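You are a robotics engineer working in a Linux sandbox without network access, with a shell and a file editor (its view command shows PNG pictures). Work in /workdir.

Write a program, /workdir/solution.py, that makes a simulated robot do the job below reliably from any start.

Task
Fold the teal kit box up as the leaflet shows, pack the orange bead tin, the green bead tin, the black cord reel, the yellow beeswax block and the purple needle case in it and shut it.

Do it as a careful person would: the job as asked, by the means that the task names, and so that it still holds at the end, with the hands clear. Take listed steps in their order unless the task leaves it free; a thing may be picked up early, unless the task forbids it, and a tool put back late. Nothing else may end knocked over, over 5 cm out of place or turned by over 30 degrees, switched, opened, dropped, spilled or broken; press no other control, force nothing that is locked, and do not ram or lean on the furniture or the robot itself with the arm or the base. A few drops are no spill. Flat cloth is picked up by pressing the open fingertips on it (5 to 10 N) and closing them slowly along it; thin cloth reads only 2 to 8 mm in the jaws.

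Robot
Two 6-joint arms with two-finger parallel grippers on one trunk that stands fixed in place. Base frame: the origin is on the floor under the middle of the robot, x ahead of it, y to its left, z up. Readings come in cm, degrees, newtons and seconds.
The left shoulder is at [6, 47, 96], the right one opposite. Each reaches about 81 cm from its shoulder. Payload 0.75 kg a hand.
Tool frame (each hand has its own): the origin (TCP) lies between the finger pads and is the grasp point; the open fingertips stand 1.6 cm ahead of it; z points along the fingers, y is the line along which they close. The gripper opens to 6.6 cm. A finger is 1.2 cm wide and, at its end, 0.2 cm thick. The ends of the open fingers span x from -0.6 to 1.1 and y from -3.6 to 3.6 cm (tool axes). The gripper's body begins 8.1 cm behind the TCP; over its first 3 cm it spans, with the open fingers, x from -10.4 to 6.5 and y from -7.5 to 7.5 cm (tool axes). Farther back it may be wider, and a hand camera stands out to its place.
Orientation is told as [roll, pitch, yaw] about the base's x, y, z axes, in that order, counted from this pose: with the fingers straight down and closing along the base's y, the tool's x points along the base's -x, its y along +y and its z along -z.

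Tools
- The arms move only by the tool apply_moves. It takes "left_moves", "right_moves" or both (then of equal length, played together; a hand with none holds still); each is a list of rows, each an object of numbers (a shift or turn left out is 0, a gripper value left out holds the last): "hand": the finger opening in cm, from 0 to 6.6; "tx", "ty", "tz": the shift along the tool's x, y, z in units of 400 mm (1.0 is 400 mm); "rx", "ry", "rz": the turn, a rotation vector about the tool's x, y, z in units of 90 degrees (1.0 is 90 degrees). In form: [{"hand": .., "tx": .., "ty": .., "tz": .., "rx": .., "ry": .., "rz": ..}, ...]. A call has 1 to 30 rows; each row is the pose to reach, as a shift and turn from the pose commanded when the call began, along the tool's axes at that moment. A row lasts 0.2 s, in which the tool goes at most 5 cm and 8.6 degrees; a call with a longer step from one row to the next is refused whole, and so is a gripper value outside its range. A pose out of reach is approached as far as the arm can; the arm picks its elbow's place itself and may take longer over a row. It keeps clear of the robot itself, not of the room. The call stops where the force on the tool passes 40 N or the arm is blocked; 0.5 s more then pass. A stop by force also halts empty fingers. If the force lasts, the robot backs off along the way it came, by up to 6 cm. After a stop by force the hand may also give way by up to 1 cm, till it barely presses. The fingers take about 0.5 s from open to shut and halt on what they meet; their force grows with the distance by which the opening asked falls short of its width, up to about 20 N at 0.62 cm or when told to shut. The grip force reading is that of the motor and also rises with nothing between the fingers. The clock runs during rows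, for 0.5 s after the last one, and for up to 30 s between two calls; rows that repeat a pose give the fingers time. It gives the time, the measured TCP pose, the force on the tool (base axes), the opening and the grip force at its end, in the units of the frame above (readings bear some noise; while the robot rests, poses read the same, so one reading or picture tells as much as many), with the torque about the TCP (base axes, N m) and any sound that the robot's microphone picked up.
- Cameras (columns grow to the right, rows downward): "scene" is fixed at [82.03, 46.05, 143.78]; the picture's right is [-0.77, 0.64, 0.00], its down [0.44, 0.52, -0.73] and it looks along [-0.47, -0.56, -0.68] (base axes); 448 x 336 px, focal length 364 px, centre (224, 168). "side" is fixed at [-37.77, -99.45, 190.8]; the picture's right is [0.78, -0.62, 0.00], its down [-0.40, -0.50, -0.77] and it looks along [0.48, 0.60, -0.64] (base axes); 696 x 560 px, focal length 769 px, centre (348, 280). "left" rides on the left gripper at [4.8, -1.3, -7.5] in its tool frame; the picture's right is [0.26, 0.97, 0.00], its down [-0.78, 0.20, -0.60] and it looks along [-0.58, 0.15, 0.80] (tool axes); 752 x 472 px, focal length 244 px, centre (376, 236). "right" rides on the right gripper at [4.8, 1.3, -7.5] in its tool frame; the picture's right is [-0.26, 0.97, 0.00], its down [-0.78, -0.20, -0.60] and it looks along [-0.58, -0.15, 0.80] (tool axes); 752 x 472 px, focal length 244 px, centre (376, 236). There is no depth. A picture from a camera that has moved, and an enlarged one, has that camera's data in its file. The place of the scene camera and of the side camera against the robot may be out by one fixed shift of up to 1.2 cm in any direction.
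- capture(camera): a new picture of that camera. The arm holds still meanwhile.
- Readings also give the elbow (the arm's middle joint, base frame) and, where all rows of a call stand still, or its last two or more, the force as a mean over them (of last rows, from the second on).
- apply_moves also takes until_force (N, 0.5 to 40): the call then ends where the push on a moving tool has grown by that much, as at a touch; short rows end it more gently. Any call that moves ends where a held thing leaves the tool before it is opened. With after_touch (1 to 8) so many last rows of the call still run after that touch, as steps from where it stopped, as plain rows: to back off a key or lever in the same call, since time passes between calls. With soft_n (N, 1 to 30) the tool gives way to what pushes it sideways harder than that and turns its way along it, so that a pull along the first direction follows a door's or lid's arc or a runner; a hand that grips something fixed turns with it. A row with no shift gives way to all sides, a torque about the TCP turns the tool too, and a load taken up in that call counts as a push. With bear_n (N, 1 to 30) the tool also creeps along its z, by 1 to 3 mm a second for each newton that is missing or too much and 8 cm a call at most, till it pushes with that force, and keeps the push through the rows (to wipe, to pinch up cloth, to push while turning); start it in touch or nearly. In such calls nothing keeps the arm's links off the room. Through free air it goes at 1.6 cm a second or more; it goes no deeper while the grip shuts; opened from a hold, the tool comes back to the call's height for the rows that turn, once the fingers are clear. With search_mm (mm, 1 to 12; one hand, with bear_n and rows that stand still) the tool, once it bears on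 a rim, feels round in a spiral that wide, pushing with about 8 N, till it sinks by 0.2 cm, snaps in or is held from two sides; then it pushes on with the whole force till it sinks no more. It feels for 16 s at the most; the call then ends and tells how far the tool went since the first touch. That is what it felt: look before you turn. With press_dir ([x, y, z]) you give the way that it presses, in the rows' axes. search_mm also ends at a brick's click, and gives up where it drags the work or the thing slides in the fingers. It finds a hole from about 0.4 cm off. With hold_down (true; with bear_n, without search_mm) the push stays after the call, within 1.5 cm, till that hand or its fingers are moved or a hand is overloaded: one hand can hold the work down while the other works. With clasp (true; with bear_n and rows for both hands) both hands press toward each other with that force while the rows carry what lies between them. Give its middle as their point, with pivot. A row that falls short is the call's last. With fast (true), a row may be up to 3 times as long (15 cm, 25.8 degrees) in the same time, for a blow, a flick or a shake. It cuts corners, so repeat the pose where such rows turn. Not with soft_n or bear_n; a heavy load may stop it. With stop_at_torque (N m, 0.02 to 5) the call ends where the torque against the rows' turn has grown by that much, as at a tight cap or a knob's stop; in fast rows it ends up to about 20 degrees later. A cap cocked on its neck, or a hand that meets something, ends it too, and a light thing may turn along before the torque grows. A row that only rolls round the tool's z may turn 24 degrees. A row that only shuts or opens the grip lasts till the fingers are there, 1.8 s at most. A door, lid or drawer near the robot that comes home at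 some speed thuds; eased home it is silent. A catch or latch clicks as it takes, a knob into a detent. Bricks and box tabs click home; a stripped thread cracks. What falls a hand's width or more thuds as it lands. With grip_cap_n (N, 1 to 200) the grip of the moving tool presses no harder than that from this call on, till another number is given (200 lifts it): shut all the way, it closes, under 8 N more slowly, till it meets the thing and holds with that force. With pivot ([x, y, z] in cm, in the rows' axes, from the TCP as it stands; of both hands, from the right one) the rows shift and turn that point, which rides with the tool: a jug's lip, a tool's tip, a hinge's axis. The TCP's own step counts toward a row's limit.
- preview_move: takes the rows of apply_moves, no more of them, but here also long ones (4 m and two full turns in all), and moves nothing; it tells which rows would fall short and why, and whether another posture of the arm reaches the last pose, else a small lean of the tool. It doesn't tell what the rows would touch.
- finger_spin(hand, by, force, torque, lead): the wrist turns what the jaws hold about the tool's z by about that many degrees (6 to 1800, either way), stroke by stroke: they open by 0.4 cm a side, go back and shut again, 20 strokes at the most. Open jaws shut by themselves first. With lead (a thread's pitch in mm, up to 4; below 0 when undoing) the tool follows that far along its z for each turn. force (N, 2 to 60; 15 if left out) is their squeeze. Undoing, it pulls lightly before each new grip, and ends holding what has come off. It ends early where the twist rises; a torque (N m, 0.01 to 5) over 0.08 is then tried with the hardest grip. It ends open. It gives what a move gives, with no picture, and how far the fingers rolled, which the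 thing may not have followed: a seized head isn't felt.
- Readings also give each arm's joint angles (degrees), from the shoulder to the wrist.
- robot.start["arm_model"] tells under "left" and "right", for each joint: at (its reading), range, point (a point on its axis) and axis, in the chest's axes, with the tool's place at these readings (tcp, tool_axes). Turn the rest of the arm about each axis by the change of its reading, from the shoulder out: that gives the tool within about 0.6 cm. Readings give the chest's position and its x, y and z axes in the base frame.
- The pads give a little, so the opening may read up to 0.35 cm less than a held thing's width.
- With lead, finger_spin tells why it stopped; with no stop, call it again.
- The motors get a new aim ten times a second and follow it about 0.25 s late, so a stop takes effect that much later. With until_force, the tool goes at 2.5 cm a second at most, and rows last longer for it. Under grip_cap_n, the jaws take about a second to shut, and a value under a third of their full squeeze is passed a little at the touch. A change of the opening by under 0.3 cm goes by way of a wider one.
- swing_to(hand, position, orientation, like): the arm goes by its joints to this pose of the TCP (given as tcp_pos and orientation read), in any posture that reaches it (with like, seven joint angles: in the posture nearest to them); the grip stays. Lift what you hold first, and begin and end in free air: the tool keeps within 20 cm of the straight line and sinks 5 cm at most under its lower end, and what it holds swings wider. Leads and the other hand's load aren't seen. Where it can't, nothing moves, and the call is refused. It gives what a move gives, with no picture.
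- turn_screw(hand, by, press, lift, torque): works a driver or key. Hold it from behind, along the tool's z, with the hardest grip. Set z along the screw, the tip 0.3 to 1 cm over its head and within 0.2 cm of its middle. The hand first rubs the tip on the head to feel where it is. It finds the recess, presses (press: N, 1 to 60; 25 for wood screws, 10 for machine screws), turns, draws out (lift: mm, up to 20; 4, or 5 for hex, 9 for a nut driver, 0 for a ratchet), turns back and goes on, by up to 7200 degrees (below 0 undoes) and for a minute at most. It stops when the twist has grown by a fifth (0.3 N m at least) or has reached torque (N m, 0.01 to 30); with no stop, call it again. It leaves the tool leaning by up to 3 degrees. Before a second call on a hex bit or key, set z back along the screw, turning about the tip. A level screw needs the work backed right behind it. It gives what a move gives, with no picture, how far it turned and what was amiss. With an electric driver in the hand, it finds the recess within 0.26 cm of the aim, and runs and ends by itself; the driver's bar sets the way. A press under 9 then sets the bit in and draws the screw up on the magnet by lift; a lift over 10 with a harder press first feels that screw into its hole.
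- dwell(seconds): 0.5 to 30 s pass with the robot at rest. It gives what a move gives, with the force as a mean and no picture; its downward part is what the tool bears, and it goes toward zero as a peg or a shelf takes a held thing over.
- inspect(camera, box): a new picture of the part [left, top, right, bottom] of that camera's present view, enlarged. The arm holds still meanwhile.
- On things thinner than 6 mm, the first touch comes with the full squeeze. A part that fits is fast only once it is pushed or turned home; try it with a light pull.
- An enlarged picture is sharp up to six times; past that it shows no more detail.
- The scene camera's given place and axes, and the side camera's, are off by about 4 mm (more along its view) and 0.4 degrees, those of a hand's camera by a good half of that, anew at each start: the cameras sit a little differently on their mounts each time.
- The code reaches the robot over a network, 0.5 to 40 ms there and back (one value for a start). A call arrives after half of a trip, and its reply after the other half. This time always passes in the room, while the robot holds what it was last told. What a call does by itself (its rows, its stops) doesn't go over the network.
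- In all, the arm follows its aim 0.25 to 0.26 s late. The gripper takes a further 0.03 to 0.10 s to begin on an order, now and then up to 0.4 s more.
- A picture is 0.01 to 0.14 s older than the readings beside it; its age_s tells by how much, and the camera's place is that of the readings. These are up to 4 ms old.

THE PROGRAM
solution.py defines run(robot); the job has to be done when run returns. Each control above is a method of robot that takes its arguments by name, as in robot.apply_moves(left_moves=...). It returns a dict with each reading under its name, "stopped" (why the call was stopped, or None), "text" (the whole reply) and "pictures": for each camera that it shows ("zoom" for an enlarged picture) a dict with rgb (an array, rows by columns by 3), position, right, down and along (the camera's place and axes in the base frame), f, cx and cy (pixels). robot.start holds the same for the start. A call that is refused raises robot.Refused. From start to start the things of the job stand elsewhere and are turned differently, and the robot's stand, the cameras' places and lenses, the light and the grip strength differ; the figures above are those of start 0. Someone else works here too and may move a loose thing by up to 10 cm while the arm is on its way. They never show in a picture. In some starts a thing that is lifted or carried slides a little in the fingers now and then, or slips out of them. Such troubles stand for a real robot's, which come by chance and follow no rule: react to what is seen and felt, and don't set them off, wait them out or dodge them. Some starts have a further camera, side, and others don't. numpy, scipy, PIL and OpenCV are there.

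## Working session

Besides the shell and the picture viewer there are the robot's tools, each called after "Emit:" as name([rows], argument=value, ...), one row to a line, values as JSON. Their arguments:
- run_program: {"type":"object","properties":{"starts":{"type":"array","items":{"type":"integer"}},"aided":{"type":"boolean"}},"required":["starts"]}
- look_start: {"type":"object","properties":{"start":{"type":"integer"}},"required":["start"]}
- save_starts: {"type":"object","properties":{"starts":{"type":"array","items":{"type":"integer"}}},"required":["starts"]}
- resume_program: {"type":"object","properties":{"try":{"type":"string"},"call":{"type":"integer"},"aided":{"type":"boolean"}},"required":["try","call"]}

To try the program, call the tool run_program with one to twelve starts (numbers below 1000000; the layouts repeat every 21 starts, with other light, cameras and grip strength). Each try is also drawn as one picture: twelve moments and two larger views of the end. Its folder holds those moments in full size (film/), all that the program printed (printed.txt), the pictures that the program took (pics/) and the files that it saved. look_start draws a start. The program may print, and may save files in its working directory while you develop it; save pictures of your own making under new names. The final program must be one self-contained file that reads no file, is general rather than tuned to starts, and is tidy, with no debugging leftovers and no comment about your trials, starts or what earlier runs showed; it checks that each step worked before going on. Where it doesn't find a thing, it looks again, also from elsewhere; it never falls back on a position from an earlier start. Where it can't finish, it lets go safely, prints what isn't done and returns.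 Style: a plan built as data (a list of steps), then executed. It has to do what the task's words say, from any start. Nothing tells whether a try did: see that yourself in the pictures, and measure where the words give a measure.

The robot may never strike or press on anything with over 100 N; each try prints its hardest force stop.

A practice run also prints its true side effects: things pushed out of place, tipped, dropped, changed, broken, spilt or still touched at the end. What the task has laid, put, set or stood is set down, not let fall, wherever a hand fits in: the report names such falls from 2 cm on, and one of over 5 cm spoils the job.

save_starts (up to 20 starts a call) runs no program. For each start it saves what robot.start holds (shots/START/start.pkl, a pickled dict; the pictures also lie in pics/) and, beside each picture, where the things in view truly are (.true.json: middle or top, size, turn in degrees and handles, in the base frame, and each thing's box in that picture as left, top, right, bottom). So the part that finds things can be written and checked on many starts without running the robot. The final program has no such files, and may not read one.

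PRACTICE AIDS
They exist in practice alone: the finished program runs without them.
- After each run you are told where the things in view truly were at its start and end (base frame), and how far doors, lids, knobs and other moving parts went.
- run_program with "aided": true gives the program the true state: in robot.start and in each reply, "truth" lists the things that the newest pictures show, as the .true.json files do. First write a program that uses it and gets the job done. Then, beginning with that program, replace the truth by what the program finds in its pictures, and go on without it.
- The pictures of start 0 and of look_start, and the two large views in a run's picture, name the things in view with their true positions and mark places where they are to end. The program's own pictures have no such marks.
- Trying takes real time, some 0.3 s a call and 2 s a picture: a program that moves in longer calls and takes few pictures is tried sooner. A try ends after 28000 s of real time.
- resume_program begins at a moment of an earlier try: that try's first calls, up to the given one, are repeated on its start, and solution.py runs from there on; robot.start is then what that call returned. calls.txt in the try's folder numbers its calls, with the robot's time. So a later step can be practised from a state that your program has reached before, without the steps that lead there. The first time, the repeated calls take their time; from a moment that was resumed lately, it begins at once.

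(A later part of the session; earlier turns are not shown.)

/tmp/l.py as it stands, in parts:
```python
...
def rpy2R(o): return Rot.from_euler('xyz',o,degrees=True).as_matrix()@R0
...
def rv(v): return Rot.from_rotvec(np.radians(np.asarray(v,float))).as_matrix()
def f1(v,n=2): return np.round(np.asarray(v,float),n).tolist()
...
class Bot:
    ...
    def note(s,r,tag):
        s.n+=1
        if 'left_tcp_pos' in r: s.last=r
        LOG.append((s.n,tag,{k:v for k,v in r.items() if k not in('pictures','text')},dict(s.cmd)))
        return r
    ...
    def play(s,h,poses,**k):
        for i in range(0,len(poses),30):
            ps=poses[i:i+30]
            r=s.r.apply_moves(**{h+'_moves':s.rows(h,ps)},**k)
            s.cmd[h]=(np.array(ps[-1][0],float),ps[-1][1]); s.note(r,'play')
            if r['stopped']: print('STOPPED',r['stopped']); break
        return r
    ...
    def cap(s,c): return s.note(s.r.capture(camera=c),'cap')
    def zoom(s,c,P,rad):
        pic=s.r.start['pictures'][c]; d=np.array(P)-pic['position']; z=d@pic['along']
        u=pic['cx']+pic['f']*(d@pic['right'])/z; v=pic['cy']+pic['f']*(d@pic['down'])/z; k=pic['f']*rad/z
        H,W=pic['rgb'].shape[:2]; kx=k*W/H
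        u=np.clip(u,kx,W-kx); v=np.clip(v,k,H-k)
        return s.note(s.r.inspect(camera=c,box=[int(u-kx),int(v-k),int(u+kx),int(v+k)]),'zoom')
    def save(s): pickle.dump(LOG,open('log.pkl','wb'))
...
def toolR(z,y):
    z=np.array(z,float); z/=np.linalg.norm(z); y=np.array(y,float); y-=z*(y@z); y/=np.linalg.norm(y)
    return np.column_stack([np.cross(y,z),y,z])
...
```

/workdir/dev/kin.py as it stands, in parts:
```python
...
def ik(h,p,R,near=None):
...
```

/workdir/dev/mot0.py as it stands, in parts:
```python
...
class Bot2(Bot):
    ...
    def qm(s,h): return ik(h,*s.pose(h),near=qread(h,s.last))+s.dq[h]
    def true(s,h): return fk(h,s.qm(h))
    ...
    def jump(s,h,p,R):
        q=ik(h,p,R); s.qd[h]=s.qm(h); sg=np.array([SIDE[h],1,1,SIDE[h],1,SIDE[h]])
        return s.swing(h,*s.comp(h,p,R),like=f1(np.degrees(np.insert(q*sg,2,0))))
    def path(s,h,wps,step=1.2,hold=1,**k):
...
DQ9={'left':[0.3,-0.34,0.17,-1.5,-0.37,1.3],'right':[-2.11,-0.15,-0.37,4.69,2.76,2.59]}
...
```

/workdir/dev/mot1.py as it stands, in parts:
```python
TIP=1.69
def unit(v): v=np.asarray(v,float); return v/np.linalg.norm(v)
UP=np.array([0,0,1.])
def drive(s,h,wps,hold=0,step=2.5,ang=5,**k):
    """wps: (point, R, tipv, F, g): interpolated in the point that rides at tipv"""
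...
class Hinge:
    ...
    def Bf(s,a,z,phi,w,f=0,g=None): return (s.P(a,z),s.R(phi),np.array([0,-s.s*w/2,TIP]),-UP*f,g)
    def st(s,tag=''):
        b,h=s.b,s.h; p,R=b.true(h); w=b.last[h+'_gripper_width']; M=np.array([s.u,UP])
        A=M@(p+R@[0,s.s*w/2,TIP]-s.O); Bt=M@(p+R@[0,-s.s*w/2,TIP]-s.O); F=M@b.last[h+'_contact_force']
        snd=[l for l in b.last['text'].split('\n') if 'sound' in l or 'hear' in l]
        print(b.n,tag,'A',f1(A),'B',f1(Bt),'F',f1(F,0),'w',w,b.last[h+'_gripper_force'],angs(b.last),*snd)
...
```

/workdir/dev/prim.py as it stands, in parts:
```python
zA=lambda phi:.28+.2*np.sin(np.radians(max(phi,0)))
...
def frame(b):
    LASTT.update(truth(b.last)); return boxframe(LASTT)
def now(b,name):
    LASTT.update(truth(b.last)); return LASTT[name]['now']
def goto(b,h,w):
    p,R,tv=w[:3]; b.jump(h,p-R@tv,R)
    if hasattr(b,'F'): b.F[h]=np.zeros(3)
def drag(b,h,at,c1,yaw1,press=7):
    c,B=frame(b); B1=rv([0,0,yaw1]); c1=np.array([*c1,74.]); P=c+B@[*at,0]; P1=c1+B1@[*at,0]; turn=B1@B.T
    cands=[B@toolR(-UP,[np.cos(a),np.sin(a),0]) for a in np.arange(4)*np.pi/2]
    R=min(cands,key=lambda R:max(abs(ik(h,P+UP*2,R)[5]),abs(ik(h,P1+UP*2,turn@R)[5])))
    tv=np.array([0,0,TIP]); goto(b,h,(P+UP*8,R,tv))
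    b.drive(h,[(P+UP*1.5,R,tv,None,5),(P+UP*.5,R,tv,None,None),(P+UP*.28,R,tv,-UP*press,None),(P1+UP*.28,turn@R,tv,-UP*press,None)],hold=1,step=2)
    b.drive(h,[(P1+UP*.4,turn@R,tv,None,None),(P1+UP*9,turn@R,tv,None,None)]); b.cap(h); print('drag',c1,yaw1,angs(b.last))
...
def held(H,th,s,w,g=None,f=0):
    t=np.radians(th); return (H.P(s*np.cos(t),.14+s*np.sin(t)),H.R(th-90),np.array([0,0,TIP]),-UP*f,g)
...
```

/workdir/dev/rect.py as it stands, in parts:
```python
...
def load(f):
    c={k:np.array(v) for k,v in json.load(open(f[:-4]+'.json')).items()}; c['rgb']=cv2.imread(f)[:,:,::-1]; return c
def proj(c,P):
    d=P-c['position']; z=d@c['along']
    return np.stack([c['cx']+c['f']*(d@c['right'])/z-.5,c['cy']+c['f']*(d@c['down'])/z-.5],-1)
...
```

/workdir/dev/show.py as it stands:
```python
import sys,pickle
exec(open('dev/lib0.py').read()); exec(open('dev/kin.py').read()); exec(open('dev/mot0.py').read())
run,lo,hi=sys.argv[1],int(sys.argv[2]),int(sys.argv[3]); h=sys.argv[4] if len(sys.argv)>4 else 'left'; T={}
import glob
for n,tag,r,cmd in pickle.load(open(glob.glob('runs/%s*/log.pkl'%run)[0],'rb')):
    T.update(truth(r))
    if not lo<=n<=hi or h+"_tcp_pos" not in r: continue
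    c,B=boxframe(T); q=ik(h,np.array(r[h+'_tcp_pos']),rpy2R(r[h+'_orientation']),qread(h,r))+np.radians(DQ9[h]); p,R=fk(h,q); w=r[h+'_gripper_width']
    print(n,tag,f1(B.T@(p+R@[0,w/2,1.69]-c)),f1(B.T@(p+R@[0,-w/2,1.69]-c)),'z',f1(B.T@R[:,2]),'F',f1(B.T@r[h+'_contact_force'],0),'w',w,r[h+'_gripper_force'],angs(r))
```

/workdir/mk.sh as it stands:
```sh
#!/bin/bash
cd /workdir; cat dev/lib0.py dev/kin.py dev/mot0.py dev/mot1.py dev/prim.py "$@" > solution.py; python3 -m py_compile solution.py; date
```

```bash
cd /workdir; cat > dev/p2.py <<'E'
def bear(b,h,wps,n,hold=0,ang=1.5,step=.5,**k):
    """wps (point,R,tipv,_,g) played without friction feed-forward, pressing down with n"""
    out=[]; p0,Ra=b.des[h]; pc,Rc=b.cmd[h]; off=pc-p0; D=Rc@Ra.T
    for P,R,tv,_,g in wps: out.append((P-R@tv,R,g))
    out+=[out[-1]]*hold
    for i in range(0,len(out),10):
        ps=out[i:i+10]; Rn=b.cmd[h][1]
        rows=b.rows(h,[(p+off,D@R,g) for p,R,g in ps])
        r=b.note(b.r.apply_moves(**{h+'_moves':rows},bear_n=n,press_dir=f1(Rn.T@-UP,3),hold_down=True,**k),'bear')
        b.cmd[h]=(ps[-1][0]+off,D@ps[-1][1]); b.des[h]=ps[-1][:2]
        if r['stopped']: print('STOPPED',r['stopped']); break
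        if VERB: VERB[0]()
    return r
VERB=[]
def rel(b,h,wps,**k):
    p0,Ra=b.des[h]; pc,Rc=b.cmd[h]; off=pc-p0; D=Rc@Ra.T
    r=b.play(h,[(P-R@tv+off,D@R,g) for P,R,tv,_,g in wps],**k); P,R,tv=wps[-1][:3]; b.des[h]=(P-R@tv,R); return r
def edge(L,th): t=np.radians(th); return np.array([L*np.cos(t)+.14*np.sin(t),.14+L*np.sin(t)-.14*np.cos(t)])
def schedule(a0,L,th0,phi0,phimax,thend,dphi=1.5,dw=.32):
    A=np.array([-a0,.28]); n=lambda f:np.array([np.cos(np.radians(f)),np.sin(np.radians(f))])
    d=edge(L,th0)-A; ell=d@n(phi0+90); out=[]; lf,lw=phi0,d@n(phi0)
    for th in np.arange(th0,thend+.1,.25):
        d=edge(L,th)-A; f=min(phimax,np.degrees(np.arctan2(d[1],d[0])-np.arcsin(np.clip(ell/np.linalg.norm(d),-1,1))))
        w=d@n(f) if th<90+f else ((edge(0,th)-A)@n(th-90))/(n(f)@n(th-90))
        if f-lf>=dphi or lw-w>=dw or th+.25>thend: out.append((th,f,w)); lf,lw=f,w
    return out
def stroke(b,h,O,u,L,name,a0,N=20,G=14,phimax=42,thend=60,Y=.6,dwell=0,dphi=1.5):
    c,B=frame(b); H=Hinge(b,h,c+B@O,B@u); th0=max(0,now(b,name)); t0=-4 if th0<4 else 2
    a0=min(a0,6.2-edge(L,th0)[0]); S=schedule(a0,L,th0,t0 if th0>=4 else -2.5,phimax,thend,dphi); wc=a0+edge(L,th0)[0]; w=min(6.6,wc+.9); a=-a0-(w-wc)/2
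    goto(b,h,H.A(a,8,t0,w)); b.drive(h,[H.A(a,1.5,t0,w,g=w),H.A(a,.3,t0,w)],hold=1)
    bear(b,h,[H.A(a,.3,t0,w)],10,hold=4)
    bear(b,h,[H.A(-a0,.3,t0,wc,g=wc-.3)],10,hold=3); H.st('shut')
    wm=H.w(); dw=wm-wc if b.last[h+'_gripper_force']>3 else 0
    a=-a0-Y
    bear(b,h,[H.A(a,.3,t0,wc)],N,hold=4)
    order=wc+dw-G/33; bear(b,h,[H.A(a,.3,t0,wc,g=order if abs(order-wc+.3)>.3 else wc-.62)],N,hold=2); H.st('tight')
    if abs(order-wc+.3)<=.3: order=wc-.62
    rows=[]
    for th,f,w in S:
        want=max(0,w+dw-G/33)
        if want<order-.16 and order>.31: order=max(0,min(want,order-.31))
        rows.append(H.A(a,zA(f),f,max(w,.3),g=order))
    log=[]; VERB[:]=[lambda:log.append('%.0f(w%.2f g%.0f F%s)'%(now(b,name),H.w(),b.last[h+'_gripper_force'],f1([H.u@b.last[h+'_contact_force'],b.last[h+'_contact_force'][2]],0)))]
    bear(b,h,rows,N,hold=2); VERB[:]=[]; print(name,'plan',[(int(t),int(f),round(w,1)) for t,f,w in S[9::10]+S[-1:]],*log); H.st('top')
    if dwell: b.note(b.r.dwell(seconds=dwell),'dwell'); H.st('held')
    w=max(S[-1][2],.3); f=S[-1][1]
    rel(b,h,[H.A(a+Y*t,zA(f)+t*2,f,w+(6.6-w)*t,g=w+(6.6-w)*t) for t in np.linspace(.2,1,5)]+[H.A(-a0,2.3+t*6,f*(1-t),6.6) for t in np.linspace(1/6,1,6)]); H.st('up')
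E
sed -i 's#dev/prim.py#dev/prim.py dev/p2.py#' mk.sh
cat > dev/e17.py <<'E'
def run(robot):
    b=Bot2(robot,DQ9); h='left'; b.cap(h)
    cam=robot.start['pictures']['scene']; print(cam['position'])
    b.jump('right',np.array([14,-62,108.]),rpy2R([0,0,-30]))
    drag(b,h,(0,2),(35,21),-90)
    P=np.array([42,24,92.]); d=unit(P-cam['position']); R=toolR(-UP+d*d[2],np.cross(d,UP))
    for R in (R,R@rv([0,0,90])):
      if abs(ik(h,P,R)[5])>2.5: R=R@rv([0,0,180])
      b.jump(h,P,R)
      for g in (6.6,0):
        b.path(h,[(P,R,g)],hold=3); b.zoom('scene',P-R[:,2]*8,13); print('pose',f1(b.true(h)[0]),f1(b.true(h)[1],4))
    b.path(h,[(P,R,6.6)],hold=3); b.cap(h)
    stroke(b,h,[-8.65,0,0],[-1,0,0],4.35,'left side',1.8,thend=58)
    stroke(b,h,[-8.65,0,0],[-1,0,0],4.35,'left side',2.3,thend=150,phimax=44,dphi=2.5)
    b.save()
E
./mk.sh dev/e17.py
```

```text
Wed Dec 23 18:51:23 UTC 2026
```

Emit:
run_program(starts=[9], aided=true)

```text
start 9: the program ran to its end; ended at 61 s after 39 calls; force stops 0; side effects: none; picture: runs/025_start9/film.png
truly, at the start (base frame, cm): teal kit box middle [37.9, 7.4, 74.1], turned -82.0 degrees; orange bead tin middle [39.0, -19.6, 75.0], turned 92.0 degrees; teal kit box inside top [38.1, 7.4, 74.3], turned -82.0 degrees; green bead tin middle [28.4, -14.0, 75.0], turned 93.0 degrees; black cord reel middle [47.0, -20.6, 75.1], turned -157.0 degrees; yellow beeswax block middle [52.5, -11.2, 74.9], turned -32.0 degrees; purple needle case middle [38.1, -11.8, 74.8], turned -72.0 degrees; teal kit box front wall middle [29.4, 6.2, 74.1], turned to -0.0 degrees (shut 90.0, open 0.0); teal kit box wall top middle [27.0, 5.8, 74.1], turned to -0.0 degrees (shut 90.0, open 0.0); teal kit box right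 side middle [39.4, -3.4, 74.1], turned to 0.0 degrees (shut 90.0, open 0.0); teal kit box inner wall middle [24.5, 5.5, 74.1], turned to 0.0 degrees (shut 90.0, open 0.0); teal kit box right front ear middle [30.7, -4.5, 74.1], turned to -0.0 degrees (shut 90.0, open 0.0); teal kit box back wall middle [46.4, 8.5, 74.1], turned to -0.0 degrees (shut 90.0, open 0.0); teal kit box left side middle [36.4, 18.1, 74.1], turned to 0.0 degrees (shut 90.0, open 0.0); teal kit box left front ear middle [27.7, 16.8, 74.1], turned to -0.0 degrees (shut 90.0, open 0.0); teal kit box right back ear middle [47.8, -2.2, 74.1], turned to 0.0 degrees (shut 90.0, open 0.0)
truly, at the end (base frame, cm): teal kit box middle [34.0, 19.7, 74.2], turned -89.0 degrees; orange bead tin middle [39.0, -19.6, 75.0], turned 92.0 degrees; teal kit box inside top [34.2, 19.7, 74.3], turned -89.0 degrees; green bead tin middle [28.4, -14.0, 75.0], turned 93.0 degrees; black cord reel middle [47.0, -20.6, 75.1], turned -157.0 degrees; yellow beeswax block middle [52.5, -11.2, 74.9], turned -32.0 degrees; purple needle case middle [38.1, -11.8, 74.8], turned -72.0 degrees; teal kit box left side middle [33.8, 30.5, 74.2], turned to 0.5 degrees (shut 90.0, open 0.0); teal kit box left back ear middle [42.3, 30.6, 74.2], turned to 0.5 degrees (shut 90.0, open 0.0); teal kit box left front ear middle [25.0, 30.3, 74.2], turned to 0.0 degrees (shut 90.0, open 0.0); teal kit box back wall middle [42.6, 19.8, 74.2], turned to 0.0 degrees (shut 90.0, open 0.0); teal kit box front wall middle [25.4, 19.5, 74.2], turned to 0.2 degrees (shut 90.0, open 0.0); teal kit box wall top middle [22.9, 19.4, 74.2], turned to 0.0 degrees (shut 90.0, open 0.0); teal kit box left lid wing middle [50.7, 29.8, 74.2], turned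 to 0.2 degrees (shut 90.0, open 0.0); teal kit box inner wall middle [20.5, 19.4, 74.2], turned to 0.0 degrees (shut 90.0, open 0.0); red warp roller middle [47.6, 44.0, 77.0], turned -90.0 degrees
truly, parts that move: teal kit box front wall turns from 90 (shut) to 0 (open) degrees: -0 at the start, -0 to 0.2 on the way, 0.2 at the end; teal kit box wall top turns from 90 (shut) to 0 (open) degrees: -0 at the start, -0 to -0 on the way, 0 at the end; teal kit box right side turns from 90 (shut) to 0 (open) degrees: 0 at the start, 0 to 0.5 on the way, 0.5 at the end; teal kit box inner wall turns from 90 (shut) to 0 (open) degrees: 0 at the start, 0 to 0 on the way, 0 at the end; teal kit box right front ear turns from 90 (shut) to 0 (open) degrees: -0 at the start, -0 to -0 on the way, -0 at the end; teal kit box back wall turns from 90 (shut) to 0 (open) degrees: -0 at the start, -0 to 0.1 on the way, 0 at the end; teal kit box left side turns from 90 (shut) to 0 (open) degrees: 0 at the start, 0 to 0.5 on the way, 0.5 at the end; teal kit box left front ear turns from 90 (shut) to 0 (open) degrees: -0 at the start, -0 to -0 on the way, 0 at the end
[ 14.91 -63.39 135.76]
drag [35. 21. 74.] -90  | [34.9, 19.7, 74.1] y-90.0 t0
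pose [42.13, 23.94, 92.28] [[0.267, 0.9559, -0.1222], [0.8613, -0.2936, -0.4148], [-0.4324, 0.0055, -0.9017]]
pose [42.17, 23.93, 92.31] [[0.2685, 0.9558, -0.1195], [0.8608, -0.2938, -0.4155], [-0.4323, 0.0087, -0.9017]]
pose [42.03, 23.98, 92.05] [[-0.9569, 0.2622, -0.1248], [0.2904, 0.8627, -0.414], [-0.0009, -0.4324, -0.9017]]
pose [41.89, 24.04, 92.01] [[-0.9569, 0.2594, -0.1309], [0.2905, 0.8635, -0.4122], [0.0061, -0.4325, -0.9016]]
22 shut A [-1.29, 0.43] B [4.64, 0.05] F [2.0, 14.0] w 5.94 1.7  | [34.9, 19.7, 74.1] y-90.0 t0
24 tight A [-1.01, 0.36] B [4.62, 0.03] F [10.0, 19.0] w 5.64 4.6  | [34.9, 19.7, 74.1] y-90.0 t0
left side plan [(23, 13, np.float64(6.0)), (45, 29, np.float64(5.7)), (58, 39, np.float64(5.5))] 0(w5.31 g0 F[11.0, 25.0]) 0(w4.95 g0 F[7.0, 21.0]) 0(w5.10 g0 F[6.0, 22.0])
27 top A [-1.14, 0.44] B [2.75, 3.74] F [6.0, 22.0] w 5.1 0.1  | [35.0, 19.5, 74.1] y-90.0 t0
28 up A [-1.73, 6.75] B [4.81, 6.81] F [-4.0, -2.0] w 6.54 0.1  | [34.6, 19.3, 74.1] y-89.0 t0
32 shut A [-1.3, 0.45] B [4.59, 0.05] F [1.0, 11.0] w 5.91 0.8  | [34.6, 19.3, 74.1] y-89.0 t0
34 tight A [-1.03, 0.38] B [4.57, 0.04] F [10.0, 23.0] w 5.61 3.0  | [34.6, 19.3, 74.1] y-89.0 t0
left side plan [(37, 23, np.float64(5.9)), (88, 44, np.float64(4.4)), (143, 44, np.float64(1.1)), (150, 44, np.float64(1.0))] 0(w5.31 g0 F[9.0, 27.0]) 0(w3.78 g0 F[5.0, 24.0]) 0(w0.39 g0 F[7.0, 20.0]) 0(w0.12 g0 F[7.0, 23.0])
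38 top A [-0.74, 0.45] B [-0.66, 0.54] F [7.0, 23.0] w 0.12 0.0  | [34.6, 19.4, 74.1] y-89.0 t0
39 up A [-1.3, 6.5] B [5.27, 6.59] F [-4.0, -3.0] w 6.57 0.0  | [34.0, 19.7, 74.2] y-89.0 t0
```

```bash
cd /workdir; cat > dev/grid.py <<'E'
import sys,glob,cv2,numpy as np
sys.path.insert(0,'dev'); from rect import load,proj
fs=sorted(glob.glob('runs/025_start9/pics/*zoom*.png')); print(fs)
poses=[([42.13,23.94,92.28],[[0.267,0.9559,-0.1222],[0.8613,-0.2936,-0.4148],[-0.4324,0.0055,-0.9017]]),([42.17,23.93,92.31],[[0.2685,0.9558,-0.1195],[0.8608,-0.2938,-0.4155],[-0.4323,0.0087,-0.9017]]),([42.03,23.98,92.05],[[-0.9569,0.2622,-0.1248],[0.2904,0.8627,-0.414],[-0.0009,-0.4324,-0.9017]]),([41.89,24.04,92.01],[[-0.9569,0.2594,-0.1309],[0.2905,0.8635,-0.4122],[0.0061,-0.4325,-0.9016]])]
out=[]
for i,(f,(p,R)) in enumerate(zip(fs,poses)):
    c=load(f); R=np.array(R); ax=R[:,1] if i<2 else R[:,0]; S=20
    U,Z=np.meshgrid(np.arange(-13,13,1/S),np.arange(-21,4,1/S)); P=np.array(p)+U[...,None]*ax+Z[...,None]*R[:,2]
    uv=proj(c,P).astype(np.float32); im=cv2.remap(np.ascontiguousarray(c['rgb'][:,:,::-1]),uv[...,0],uv[...,1],cv2.INTER_CUBIC); im=(255*(im/255.)**.55).astype(np.uint8)
    for k in range(-12,13,2):
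        for z in range(-20,4,2): cv2.circle(im,((k+13)*S,(z+21)*S),2 if k and z else 3,(0,0,255) if k and z else (255,0,0),-1)
    out.append(im)
cv2.imwrite('pics/m.png',np.vstack([np.hstack(out[:2]),np.hstack(out[2:])]))
E
python3 dev/grid.py
```

```text
['runs/025_start9/pics/010_zoom.png', 'runs/025_start9/pics/013_zoom.png', 'runs/025_start9/pics/016_zoom.png', 'runs/025_start9/pics/019_zoom.png']
```

View /workdir/pics/m.png

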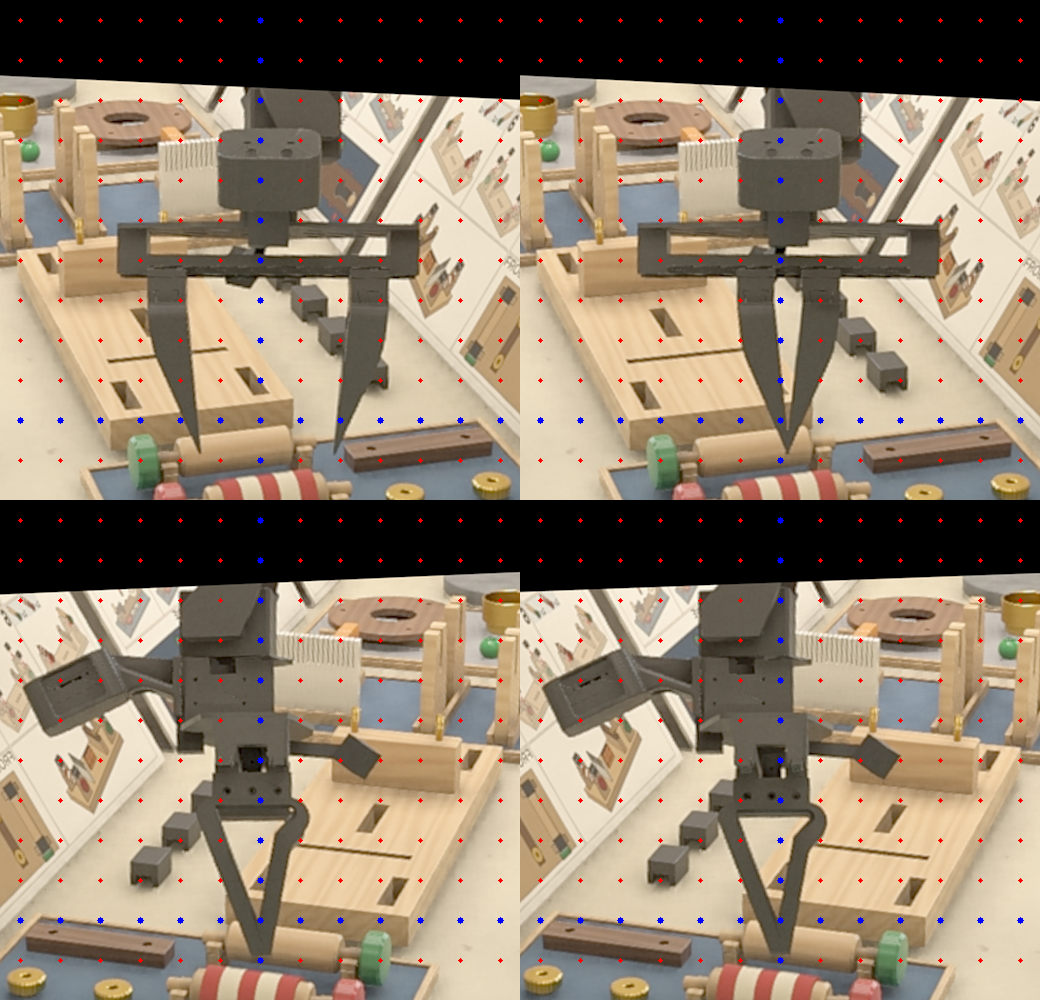

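```bash
cd /workdir; python3 - <<'E'
s=open('dev/p2.py').read(); s=s[:s.index('def stroke')]
s+='''def tips(H):
    b,h=H.b,H.h; p,R=b.true(h); w=H.w(); M=np.array([H.u,UP])
    return M@(p+R@[0,H.s*w/2,TIP]-H.O),M@(p+R@[0,-H.s*w/2,TIP]-H.O)
def shift(b,h,d): b.des[h]=(b.des[h][0]+d,b.des[h][1])
def grip(H): return H.b.last[H.h+'_gripper_force']
def sweep(b,H,name,S,a,order,G,N,dw):
    rows=[]; h=H.h
    for th,f,w in S:
        want=max(0,w+dw-G/33)
        if want<order-.16 and order>.31: order=max(0,min(want,order-.31))
        rows.append(H.A(a,zA(f),f,max(w+dw,.3),g=order))
    log=[]; VERB[:]=[lambda:log.append('%.0f(w%.2f g%.0f A%s F%s)'%(now(b,name),H.w(),grip(H),f1(tips(H)[0],1),f1([H.u@b.last[h+'_contact_force'],b.last[h+'_contact_force'][2]],0)))]
    bear(b,h,rows,N,hold=2); VERB[:]=[]; print(name,'plan',[(int(t),int(f),f1(w,1)) for t,f,w in S[9::10]+S[-1:]],*log)
def leave(b,H,a,f,w):
    rel(b,H.h,[H.A(a+.4*t,zA(f)+t*2,f,w+(6.6-w)*t,g=w+(6.6-w)*t) for t in np.linspace(.2,1,5)]+[H.A(a+.4,2.3+t*6,f*(1-t),6.6) for t in np.linspace(1/6,1,6)]); H.st('up')
def crack(b,h,O,u,L,name,N=20,G=15,thend=58,Y=.4,dphi=1.5):
    c,B=frame(b); H=Hinge(b,h,c+B@O,B@u); w=6.5; t0=-4.5; x=L+.55
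    goto(b,h,H.Bf(x,8,t0,w)); b.drive(h,[H.Bf(x,1.5,t0,w,g=w),H.Bf(x,.05,t0,w)],hold=1)
    bear(b,h,[H.Bf(x,0,t0,w)],3,hold=3); H.st('down')
    for k in range(4):
        d=tips(H)[1][0]-(L-.25)
        if d<.1: break
        bear(b,h,[H.Bf(x-d*t,0,t0,w) for t in(.3,.6,1)],3,hold=2); x-=d; H.st('slide')
    f=-2.2
    bear(b,h,[H.Bf(x,0,t,w) for t in (-3.7,-3,-2.6)]+[H.A(x-w,.3,f,w)],10,hold=2); H.st('land')
    a=x-w-Y
    for k in range(3):
        bear(b,h,[H.A(a,.3,f,w)],N,hold=4); order=H.w()-G/33
        bear(b,h,[H.A(a,.3,f,w,g=order)],N,hold=2); H.st('tight')
        if grip(H)>.7*G: break
        f+=.5
    w=H.w(); S=schedule(w-L,L,0,f,44,thend,dphi)
    sweep(b,H,name,S,a,order,G,N,0); leave(b,H,a,S[-1][1],S[-1][2])
def stroke(b,h,O,u,L,name,a0,N=20,G=14,phimax=44,thend=150,Y=.6,dwell=0,dphi=2.5):
    c,B=frame(b); H=Hinge(b,h,c+B@O,B@u); th0=max(0,now(b,name)); t0=1
    e=edge(L,th0)[0]; a0=min(a0,6.2-e); w=min(6.6,a0+e+.9); a=-a0
    goto(b,h,H.A(a,8,t0,w)); b.drive(h,[H.A(a,1.5,t0,w,g=w),H.A(a,.3,t0,w)],hold=1)
    bear(b,h,[H.A(a,.3,t0,w)],N,hold=5); H.st('down'); a0=-tips(H)[0][0]; a-=Y
    order=a0+e-.3; bear(b,h,[H.A(a,.3,t0,a0+e,g=order)],N,hold=3); H.st('shut')
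    S=schedule(a0,L,th0,t0,phimax,thend,dphi)
    sweep(b,H,name,S,a,order,G,N,0); H.st('top')
    for t in dwell or []: b.note(b.r.dwell(seconds=t),'dwell'); H.st('held')
    leave(b,H,a,S[-1][1],max(.3,S[-1][2]))
'''
open('dev/p2.py','w').write(s)
E
cat > dev/e18.py <<'E'
def run(robot):
    b=Bot2(robot,DQ9); h='left'; b.cap(h)
    crack(b,h,[-8.65,0,0],[-1,0,0],4.35,'left side')
    stroke(b,h,[-8.65,0,0],[-1,0,0],4.35,'left side',2.4)
    b.save()
E
./mk.sh dev/e18.py; cat runs/025_start9/calls.txt | head -22
```

```text
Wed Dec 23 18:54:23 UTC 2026
1 0.1 s capture
2 3.0 s swing_to
3 4.8 s swing_to
4 8.4 s apply_moves
5 10.1 s apply_moves
6 10.2 s capture
7 11.5 s swing_to
8 13.1 s apply_moves
9 13.1 s inspect
10 14.9 s apply_moves
11 14.9 s inspect
12 16.8 s swing_to
13 18.6 s apply_moves
14 18.6 s inspect
15 20.3 s apply_moves
16 20.4 s inspect
17 22.1 s apply_moves
18 22.2 s capture
19 23.4 s swing_to
20 25.0 s apply_moves
21 26.5 s apply_moves
22 28.1 s apply_moves
```

Emit:
resume_program(try="025_start9", call=7, aided=true)

```text
start 9: the program ran to its end; ended at 56 s after 21 calls; force stops 0; side effects: none; picture: runs/026_start9/film.png
truly, at the start (base frame, cm): teal kit box middle [37.9, 7.4, 74.1], turned -82.0 degrees; orange bead tin middle [39.0, -19.6, 75.0], turned 92.0 degrees; teal kit box inside top [38.1, 7.4, 74.3], turned -82.0 degrees; green bead tin middle [28.4, -14.0, 75.0], turned 93.0 degrees; black cord reel middle [47.0, -20.6, 75.1], turned -157.0 degrees; yellow beeswax block middle [52.5, -11.2, 74.9], turned -32.0 degrees; purple needle case middle [38.1, -11.8, 74.8], turned -72.0 degrees; teal kit box front wall middle [29.4, 6.2, 74.1], turned to -0.0 degrees (shut 90.0, open 0.0); teal kit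 box wall top middle [27.0, 5.8, 74.1], turned to -0.0 degrees (shut 90.0, open 0.0); teal kit box right side middle [39.4, -3.4, 74.1], turned to 0.0 degrees (shut 90.0, open 0.0); teal kit box inner wall middle [24.5, 5.5, 74.1], turned to 0.0 degrees (shut 90.0, open 0.0); teal kit box right front ear middle [30.7, -4.5, 74.1], turned to -0.0 degrees (shut 90.0, open 0.0); teal kit box back wall middle [46.4, 8.5, 74.1], turned to -0.0 degrees (shut 90.0, open 0.0); teal kit box left side middle [36.4, 18.1, 74.1], turned to 0.0 degrees (shut 90.0, open 0.0); teal kit box left front ear middle [27.7, 16.8, 74.1], turned to -0.0 degrees (shut 90.0, open 0.0); teal kit box right back ear middle [47.8, -2.2, 74.1], turned to 0.0 degrees (shut 90.0, open 0.0)
truly, at the end (base frame, cm): teal kit box middle [35.0, 16.3, 74.2], turned -87.0 degrees; orange bead tin middle [39.0, -19.6, 75.0], turned 92.0 degrees; teal kit box inside top [35.2, 16.3, 74.3], turned -87.0 degrees; green bead tin middle [28.4, -14.0, 75.0], turned 93.0 degrees; black cord reel middle [47.0, -20.6, 75.1], turned -157.0 degrees; yellow beeswax block middle [52.5, -11.2, 74.9], turned -32.0 degrees; purple needle case middle [38.1, -11.8, 74.8], turned -72.0 degrees; teal kit box left side middle [34.6, 25.9, 76.1], turned to 63.9 degrees (shut 90.0, open 0.0); teal kit box left back ear middle [43.1, 26.2, 76.1], turned to 0.4 degrees (shut 90.0, open 0.0); teal kit box left front ear middle [25.8, 25.5, 76.1], turned to -0.2 degrees (shut 90.0, open 0.0); teal kit box back wall middle [43.6, 16.7, 74.2], turned to 0.0 degrees (shut 90.0, open 0.0); teal kit box front wall middle [26.5, 15.9, 74.2], turned to 0.3 degrees (shut 90.0, open 0.0); teal kit box wall top middle [24.0, 15.8, 74.2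], turned to -0.0 degrees (shut 90.0, open 0.0); teal kit box left lid wing middle [51.5, 26.8, 74.2], turned to 0.2 degrees (shut 90.0, open 0.0); red warp roller middle [47.6, 44.0, 77.0], turned -90.0 degrees; teal kit box inner wall middle [21.5, 15.7, 74.2], turned to -0.0 degrees (shut 90.0, open 0.0)
truly, parts that move: teal kit box front wall turns from 90 (shut) to 0 (open) degrees: -0 at the start, -0 to 0.5 on the way, 0.3 at the end; teal kit box wall top turns from 90 (shut) to 0 (open) degrees: -0 at the start, -0 to -0 on the way, -0 at the end; teal kit box right side turns from 90 (shut) to 0 (open) degrees: 0 at the start, 0 to 0.5 on the way, 0.5 at the end; teal kit box inner wall turns from 90 (shut) to 0 (open) degrees: 0 at the start, 0 to 0 on the way, -0 at the end; teal kit box right front ear turns from 90 (shut) to 0 (open) degrees: -0 at the start, -0 to -0 on the way, -0 at the end; teal kit box back wall turns from 90 (shut) to 0 (open) degrees: -0 at the start, -0 to 0.2 on the way, 0 at the end; teal kit box left side turns from 90 (shut) to 0 (open) degrees: 0 at the start, 0 to 124.8 on the way, 63.9 at the end; teal kit box left front ear turns from 90 (shut) to 0 (open) degrees: -0 at the start, -0.2 to -0 on the way, -0.2 at the end
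4 down A [-1.53, 0.57] B [4.96, 0.07] F [-0.0, 5.0] w 6.51 0.3  | [34.9, 19.7, 74.1] y-90.0 t0
5 slide A [-1.78, 0.53] B [4.74, 0.06] F [6.0, 5.0] w 6.54 1.0  | [34.9, 19.7, 74.1] y-90.0 t0
6 slide A [-2.69, 0.54] B [3.8, 0.08] F [3.0, 3.0] w 6.51 0.3  | [35.0, 19.3, 74.1] y-89.0 t0
7 land A [-2.73, 0.32] B [3.77, 0.1] F [4.0, 6.0] w 6.51 0.8 LS1 | [35.0, 19.3, 74.1] y-89.0 t0
9 tight A [-3.0, 0.29] B [3.48, 0.08] F [9.0, 22.0] w 6.48 13.2 LS1 | [35.1, 19.0, 74.1] y-89.0 t0
left side plan [(22, 12, 6.4), (45, 28, 6.0), (58, 37, 5.7)] 23(w6.30 g7 A[-2.9, 0.3] F[10.0, 25.0]) 46(w5.64 g6 A[-2.6, 0.4] F[8.0, 22.0]) 21(w4.95 g0 A[-2.6, 0.4] F[6.0, 22.0])
13 up A [-3.03, 6.57] B [3.57, 6.65] F [-4.0, -3.0] w 6.6 0.0 LS21 | [34.9, 18.9, 74.1] y-89.0 t0
16 down A [-1.97, 0.31] B [4.54, 0.44] F [4.0, 18.0] w 6.51 0.0 LS21 | [34.9, 18.9, 74.1] y-89.0 t0
17 shut A [-1.84, 0.29] B [4.07, 0.44] F [10.0, 23.0] w 5.91 2.1 LS21 | [35.0, 19.0, 74.1] y-89.0 t0
STOPPED stopped in row 9 (left hand): the held thing left the tool; the commanded pose is now the measured one
left side plan [(58, 26, 5.5), (104, 44, 3.6), (149, 44, 1.0)] 59(w5.16 g0 A[-1.7, 0.4] F[9.0, 26.0]) 66(w3.69 g16 A[-0.9, 0.5] F[12.0, 28.0])
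20 top A [-1.81, 1.4] B [-1.44, 1.75] F [-2.0, -3.0] w 0.51 1.9 LS125 | [34.8, 18.1, 74.1] y-89.0 t0
21 up A [-2.04, 9.46] B [4.56, 9.55] F [-3.0, -2.0] w 6.6 0.0 LS64 | [35.0, 16.3, 74.2] y-87.0 t0
```

```bash
cd /workdir; python3 dev/show.py 026 9 21 | cut -c1-200; tail -12 runs/026_start9/calls.txt; ls runs/026_start9/film
```

```text
9 bear [-12.84, -0.19, 0.08] [-6.36, -0.33, 0.29] z [0.03, -0.01, -1.0] F [-9.0, -8.0, 22.0] w 6.48 13.2 LS1 | [35.1, 19.0, 74.1] y-89.0 t0
10 bear [-12.55, -0.27, 1.74] [-6.41, -0.4, 0.34] z [-0.22, -0.01, -0.98] F [-10.0, -8.0, 25.0] w 6.3 7.3 LS23 | [35.2, 19.0, 74.1] y-89.0 t0
11 bear [-11.66, -0.26, 3.15] [-6.73, -0.38, 0.42] z [-0.48, -0.01, -0.87] F [-8.0, -4.0, 22.0] w 5.64 6.1 LS46 | [35.2, 19.0, 74.1] y-89.0 t0
12 bear [-10.62, -0.24, 3.46] [-6.73, -0.4, 0.4] z [-0.62, -0.01, -0.79] F [-6.0, -4.0, 22.0] w 4.95 0.0 LS21 | [35.2, 19.0, 74.1] y-89.0 t0
13 play [-13.02, -0.3, 6.65] [-6.43, -0.49, 6.57] z [-0.01, -0.02, -1.0] F [4.0, 5.0, -3.0] w 6.6 0.0 LS21 | [34.9, 18.9, 74.1] y-89.0 t0
14 swing [-13.05, 0.07, 8.26] [-6.45, 0.02, 8.19] z [-0.01, 0.01, -1.0] F [-1.0, 0.0, -5.0] w 6.6 0.0 LS21 | [34.9, 18.9, 74.1] y-89.0 t0
15 play [-13.26, -0.08, 0.46] [-6.7, -0.06, 0.33] z [-0.02, -0.0, -1.0] F [-1.0, 1.0, 10.0] w 6.57 0.0 LS21 | [34.9, 18.9, 74.1] y-89.0 t0
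16 bear [-13.19, -0.04, 0.44] [-6.68, -0.03, 0.31] z [-0.02, 0.0, -1.0] F [-4.0, -2.0, 18.0] w 6.51 0.0 LS21 | [34.9, 18.9, 74.1] y-89.0 t0
17 bear [-12.62, -0.11, 0.44] [-6.71, -0.1, 0.29] z [-0.02, -0.0, -1.0] F [-10.0, -8.0, 23.0] w 5.91 2.1 LS21 | [35.0, 19.0, 74.1] y-89.0 t0
18 bear [-11.45, -0.13, 2.68] [-6.84, -0.1, 0.36] z [-0.45, -0.01, -0.89] F [-9.0, -6.0, 26.0] w 5.16 0.1 LS59 | [35.0, 19.0, 74.1] y-89.0 t0
19 bear [-11.26, -0.04, 3.2] [-8.73, -0.08, 0.52] z [-0.73, -0.02, -0.69] F [-12.0, -7.0, 28.0] w 3.69 16.3 LS66 | [35.1, 17.9, 74.1] y-88.0 t0
20 bear [-8.0, -0.39, 1.75] [-7.64, -0.4, 1.4] z [-0.7, -0.02, -0.71] F [2.0, 1.0, -3.0] w 0.51 1.9 LS125 | [34.8, 18.1, 74.1] y-89.0 t0
21 play [-15.81, 0.34, 9.55] [-9.21, 0.06, 9.46] z [-0.01, -0.0, -1.0] F [4.0, 5.0, -2.0] w 6.6 0.0 LS64 | [35.0, 16.3, 74.2] y-87.0 t0
17 31.7 s apply_moves
18 34.8 s apply_moves
19 36.9 s apply_moves
20 39.6 s apply_moves
21 40.4 s swing_to
22 42.0 s apply_moves
23 43.9 s apply_moves
24 45.2 s apply_moves
25 47.8 s apply_moves
26 50.8 s apply_moves
27 53.1 s apply_moves
28 55.9 s apply_moves
00_0s.png
01_8s.png
02_14s.png
03_14s.png
04_20s.png
05_29s.png
06_35s.png
07_40s.png
08_48s.png
09_48s.png
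10_53s.png
11_56s.png
```

```bash
cd /workdir; cat > dev/p2.py <<'E'
import re
VERB=[]
def resync(b,h): b.cmd[h]=b.pose(h); b.qd[h]=b.qm(h); b.des[h]=b.true(h); b.dir[h]*=0; b.F[h]=np.zeros(3)
def bear(b,h,wps,n,hold=0,chunk=10,goon=False,**k):
    out=[(P-R@tv,R,g) for P,R,tv,_,g in wps]; out+=[out[-1]]*hold
    while out:
        p0,Ra=b.des[h]; pc,Rc=b.cmd[h]; off=pc-p0; D=Rc@Ra.T
        ps,out=out[:chunk],out[chunk:]
        rows=b.rows(h,[(p+off,D@R,g) for p,R,g in ps])
        r=b.note(b.r.apply_moves(**{h+'_moves':rows},bear_n=n,press_dir=f1(Rc.T@-UP,3),hold_down=True,**k),'bear')
        b.cmd[h]=(ps[-1][0]+off,D@ps[-1][1]); b.des[h]=ps[-1][:2]
        if VERB: VERB[0]()
        if r['stopped']:
            print('STOPPED',r['stopped'][:70]); resync(b,h); m=re.search(r'row (\d+)',r['stopped'])
            if not(goon and m and 'held' in r['stopped']): break
            i=int(m[1])-1; b.des[h]=ps[max(0,i-1)][:2]; out=ps[max(i,1):]+out
    return r
def rel(b,h,wps,**k):
    p0,Ra=b.des[h]; pc,Rc=b.cmd[h]; off=pc-p0; D=Rc@Ra.T
    r=b.play(h,[(P-R@tv+off,D@R,g) for P,R,tv,_,g in wps],**k); P,R,tv=wps[-1][:3]; b.des[h]=(P-R@tv,R)
    if r['stopped']: resync(b,h)
    return r
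def edge(L,th): t=np.radians(th); return np.array([L*np.cos(t)+.14*np.sin(t),.14+L*np.sin(t)-.14*np.cos(t)])
def tips(H):
    b,h=H.b,H.h; p,R=b.true(h); w=H.w(); M=np.array([H.u,UP])
    return M@(p+R@[0,H.s*w/2,TIP]-H.O),M@(p+R@[0,-H.s*w/2,TIP]-H.O)
def grip(H): return H.b.last[H.h+'_gripper_force']
def logged(b,H,names,f):
    log=[]; VERB[:]=[lambda:log.append('%s(w%.2f g%.0f)'%('/'.join('%.0f'%now(b,n) for n in names),H.w(),grip(H)))]
    r=f(); VERB[:]=[]; print(names[0],*log); return r
def leave(b,h,wide=6.6,up=8,slow=False):
    p,R=b.des[h]; w=b.last[h+'_gripper_width']; z=np.zeros(3)
    rel(b,h,[(p+UP*t*2,R,z,0,w+(wide-w)*t) for t in(.25,.5,.75,1)]+[(p+UP*(2+(up-2)*t),R,z,0,wide) for t in(.33,.67,1)])
def crack(b,h,O,u,L,names,N=22,G=19,top=32,Y=.4,w=6.5):
    c,B=frame(b); H=Hinge(b,h,c+B@O,B@u); t0=-4.5; x=L+.55
    goto(b,h,H.Bf(x,8,t0,w)); b.drive(h,[H.Bf(x,1.5,t0,w,g=w),H.Bf(x,.05,t0,w)],hold=1)
    bear(b,h,[H.Bf(x,0,t0,w)],3,hold=2)
    for k in range(4):
        d=tips(H)[1][0]-(L-.1)
        if d<.1: break
        d=min(d+.5,1.2) if k==0 else .45
        bear(b,h,[H.Bf(x-d*t,0,t0,w) for t in(.3,.6,1)],3,hold=2); x-=d; H.st('slide')
    f=-2.2
    bear(b,h,[H.Bf(x,0,t,w) for t in (-3.7,-3,-2.6)]+[H.A(x-w,.3,f,w)],10,hold=1)
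    a=x-w-Y
    for k in range(3):
        bear(b,h,[H.A(a,.3,f,w)],N,hold=3); order=H.w()-G/33
        bear(b,h,[H.A(a,.3,f,w,g=order)],N,hold=2); H.st('tight')
        if grip(H)>.7*G: break
        f+=.5
    logged(b,H,names,lambda:bear(b,h,[H.A(a,zA(t),t,w-.6*(max(t,0)/32)**2) for t in np.arange(f+1.5,top+.1,1.5)],N,hold=1,chunk=6))
    leave(b,h); H.st('up')
def roll(b,h,O,u,names,top=140,dwell=0,s=2.2,th0=50):
    c,B=frame(b); H=Hinge(b,h,c+B@O,B@u)
    goto(b,h,held(H,th0,9,0)); b.drive(h,[held(H,th0,7,0,4.6),held(H,th0,s,0)],hold=1)
    b.drive(h,[held(H,th0,s,0,0)],hold=2); H.st('grip')
    b.drive(h,[held(H,top,s,0)],hold=1,ang=6); H.st('over')
    if dwell: b.note(b.r.dwell(seconds=dwell),'dwell')
    b.drive(h,[held(H,85,s,0),held(H,85,s,0,4.6),held(H,85,9,0)],ang=7); H.st('free')
def ear(b,h,sx,sy,N=12,A=(1.7,-3.0),dwell=0):
    name=('left' if sx<0 else 'right')+(' front' if sy<0 else ' back')+' ear'
    c,B=frame(b); O=c+B@[sx*8.65,sy*6.1,0]; I=B@[-sx,0,0]; Fw=B@[0,sy,0]; A=np.array(A); PA=O+I*A[0]+Fw*A[1]
    path=np.array([(-2.8,1.6),(-1.6,2.5),(0,3.1),(1.7,2.7),(3,1.2),(3.4,-.6),(3.0,-1.9),A+(.55,.3)])
    t=np.r_[0,np.cumsum(np.linalg.norm(np.diff(path,axis=0),axis=1))]; tt=np.linspace(0,t[-1],200); Bs=np.c_[np.interp(tt,t,path[:,0]),np.interp(tt,t,path[:,1])]-A
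    ws=np.minimum(6.6,np.linalg.norm(Bs,axis=1)); an=np.unwrap(np.arctan2(Bs[:,1],Bs[:,0])); keep=[0]
    for i in range(200):
        if abs(an[i]-an[keep[-1]])>np.radians(5) or abs(ws[i]-ws[keep[-1]])>.45 or i==199: keep.append(i)
    def pose(i,s,z=.3,g=None):
        u=I*np.cos(an[i])+Fw*np.sin(an[i]); R=rv(np.cross(u,UP)*7)@toolR(-UP,-u*s); return (PA+UP*z,R,np.array([0,s*ws[i]/2,TIP]),None,g)
    def cost(s):
        q=np.array([ik(h,PA+UP*2,pose(i,s)[1])[5] for i in keep]); return np.abs(np.unwrap(q)).max()
    s=min((1,-1),key=cost); H=Hinge(b,h,O,I,flip=s<0)
    goto(b,h,pose(0,s,8)); b.drive(h,[pose(0,s,6,6.6),pose(0,s,1.5),pose(0,s)],hold=1); bear(b,h,[pose(0,s)],N,hold=3); H.st('down')
    g=6.6; rows=[]
    for i in keep[1:]:
        if abs(ws[i]-g)>.3: g=ws[i]
        rows.append(pose(i,s,.3,g))
    logged(b,H,[name,name.split()[0]+' side'],lambda:bear(b,h,rows,N,hold=2,goon=True))
    if dwell: b.note(b.r.dwell(seconds=dwell),'dwell')
    back=[i for i in keep if ws[i]>3.6][-1]
    rel(b,h,[pose(i,s,.3+2.5*(k+1)/len(keep[keep.index(back):]),ws[i]) for k,i in enumerate(keep[keep.index(back):][::-1])]+[pose(back,s,z) for z in(4.5,7,9)]); H.st('up')
E
cat > dev/e19.py <<'E'
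def run(robot):
    b=Bot2(robot,DQ9); h='left'; b.cap(h); b.F={h:np.zeros(3)}
    drag(b,h,(0,2),(36,22),-90)
    crack(b,h,[-8.65,0,0],[-1,0,0],4.35,['left side'])
    roll(b,h,[-8.65,0,0],[-1,0,0],['left side'],dwell=30); b.cap(h)
    crack(b,h,[8.65,0,0],[1,0,0],4.35,['right side'])
    roll(b,h,[8.65,0,0],[1,0,0],['right side'],dwell=3); b.cap(h)
    for sx,sy in ((1,-1),(-1,-1),(-1,1),(1,1)): ear(b,h,sx,sy); b.cap(h)
    b.save()
E
./mk.sh dev/e19.py
```

```text
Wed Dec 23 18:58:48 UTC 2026
```

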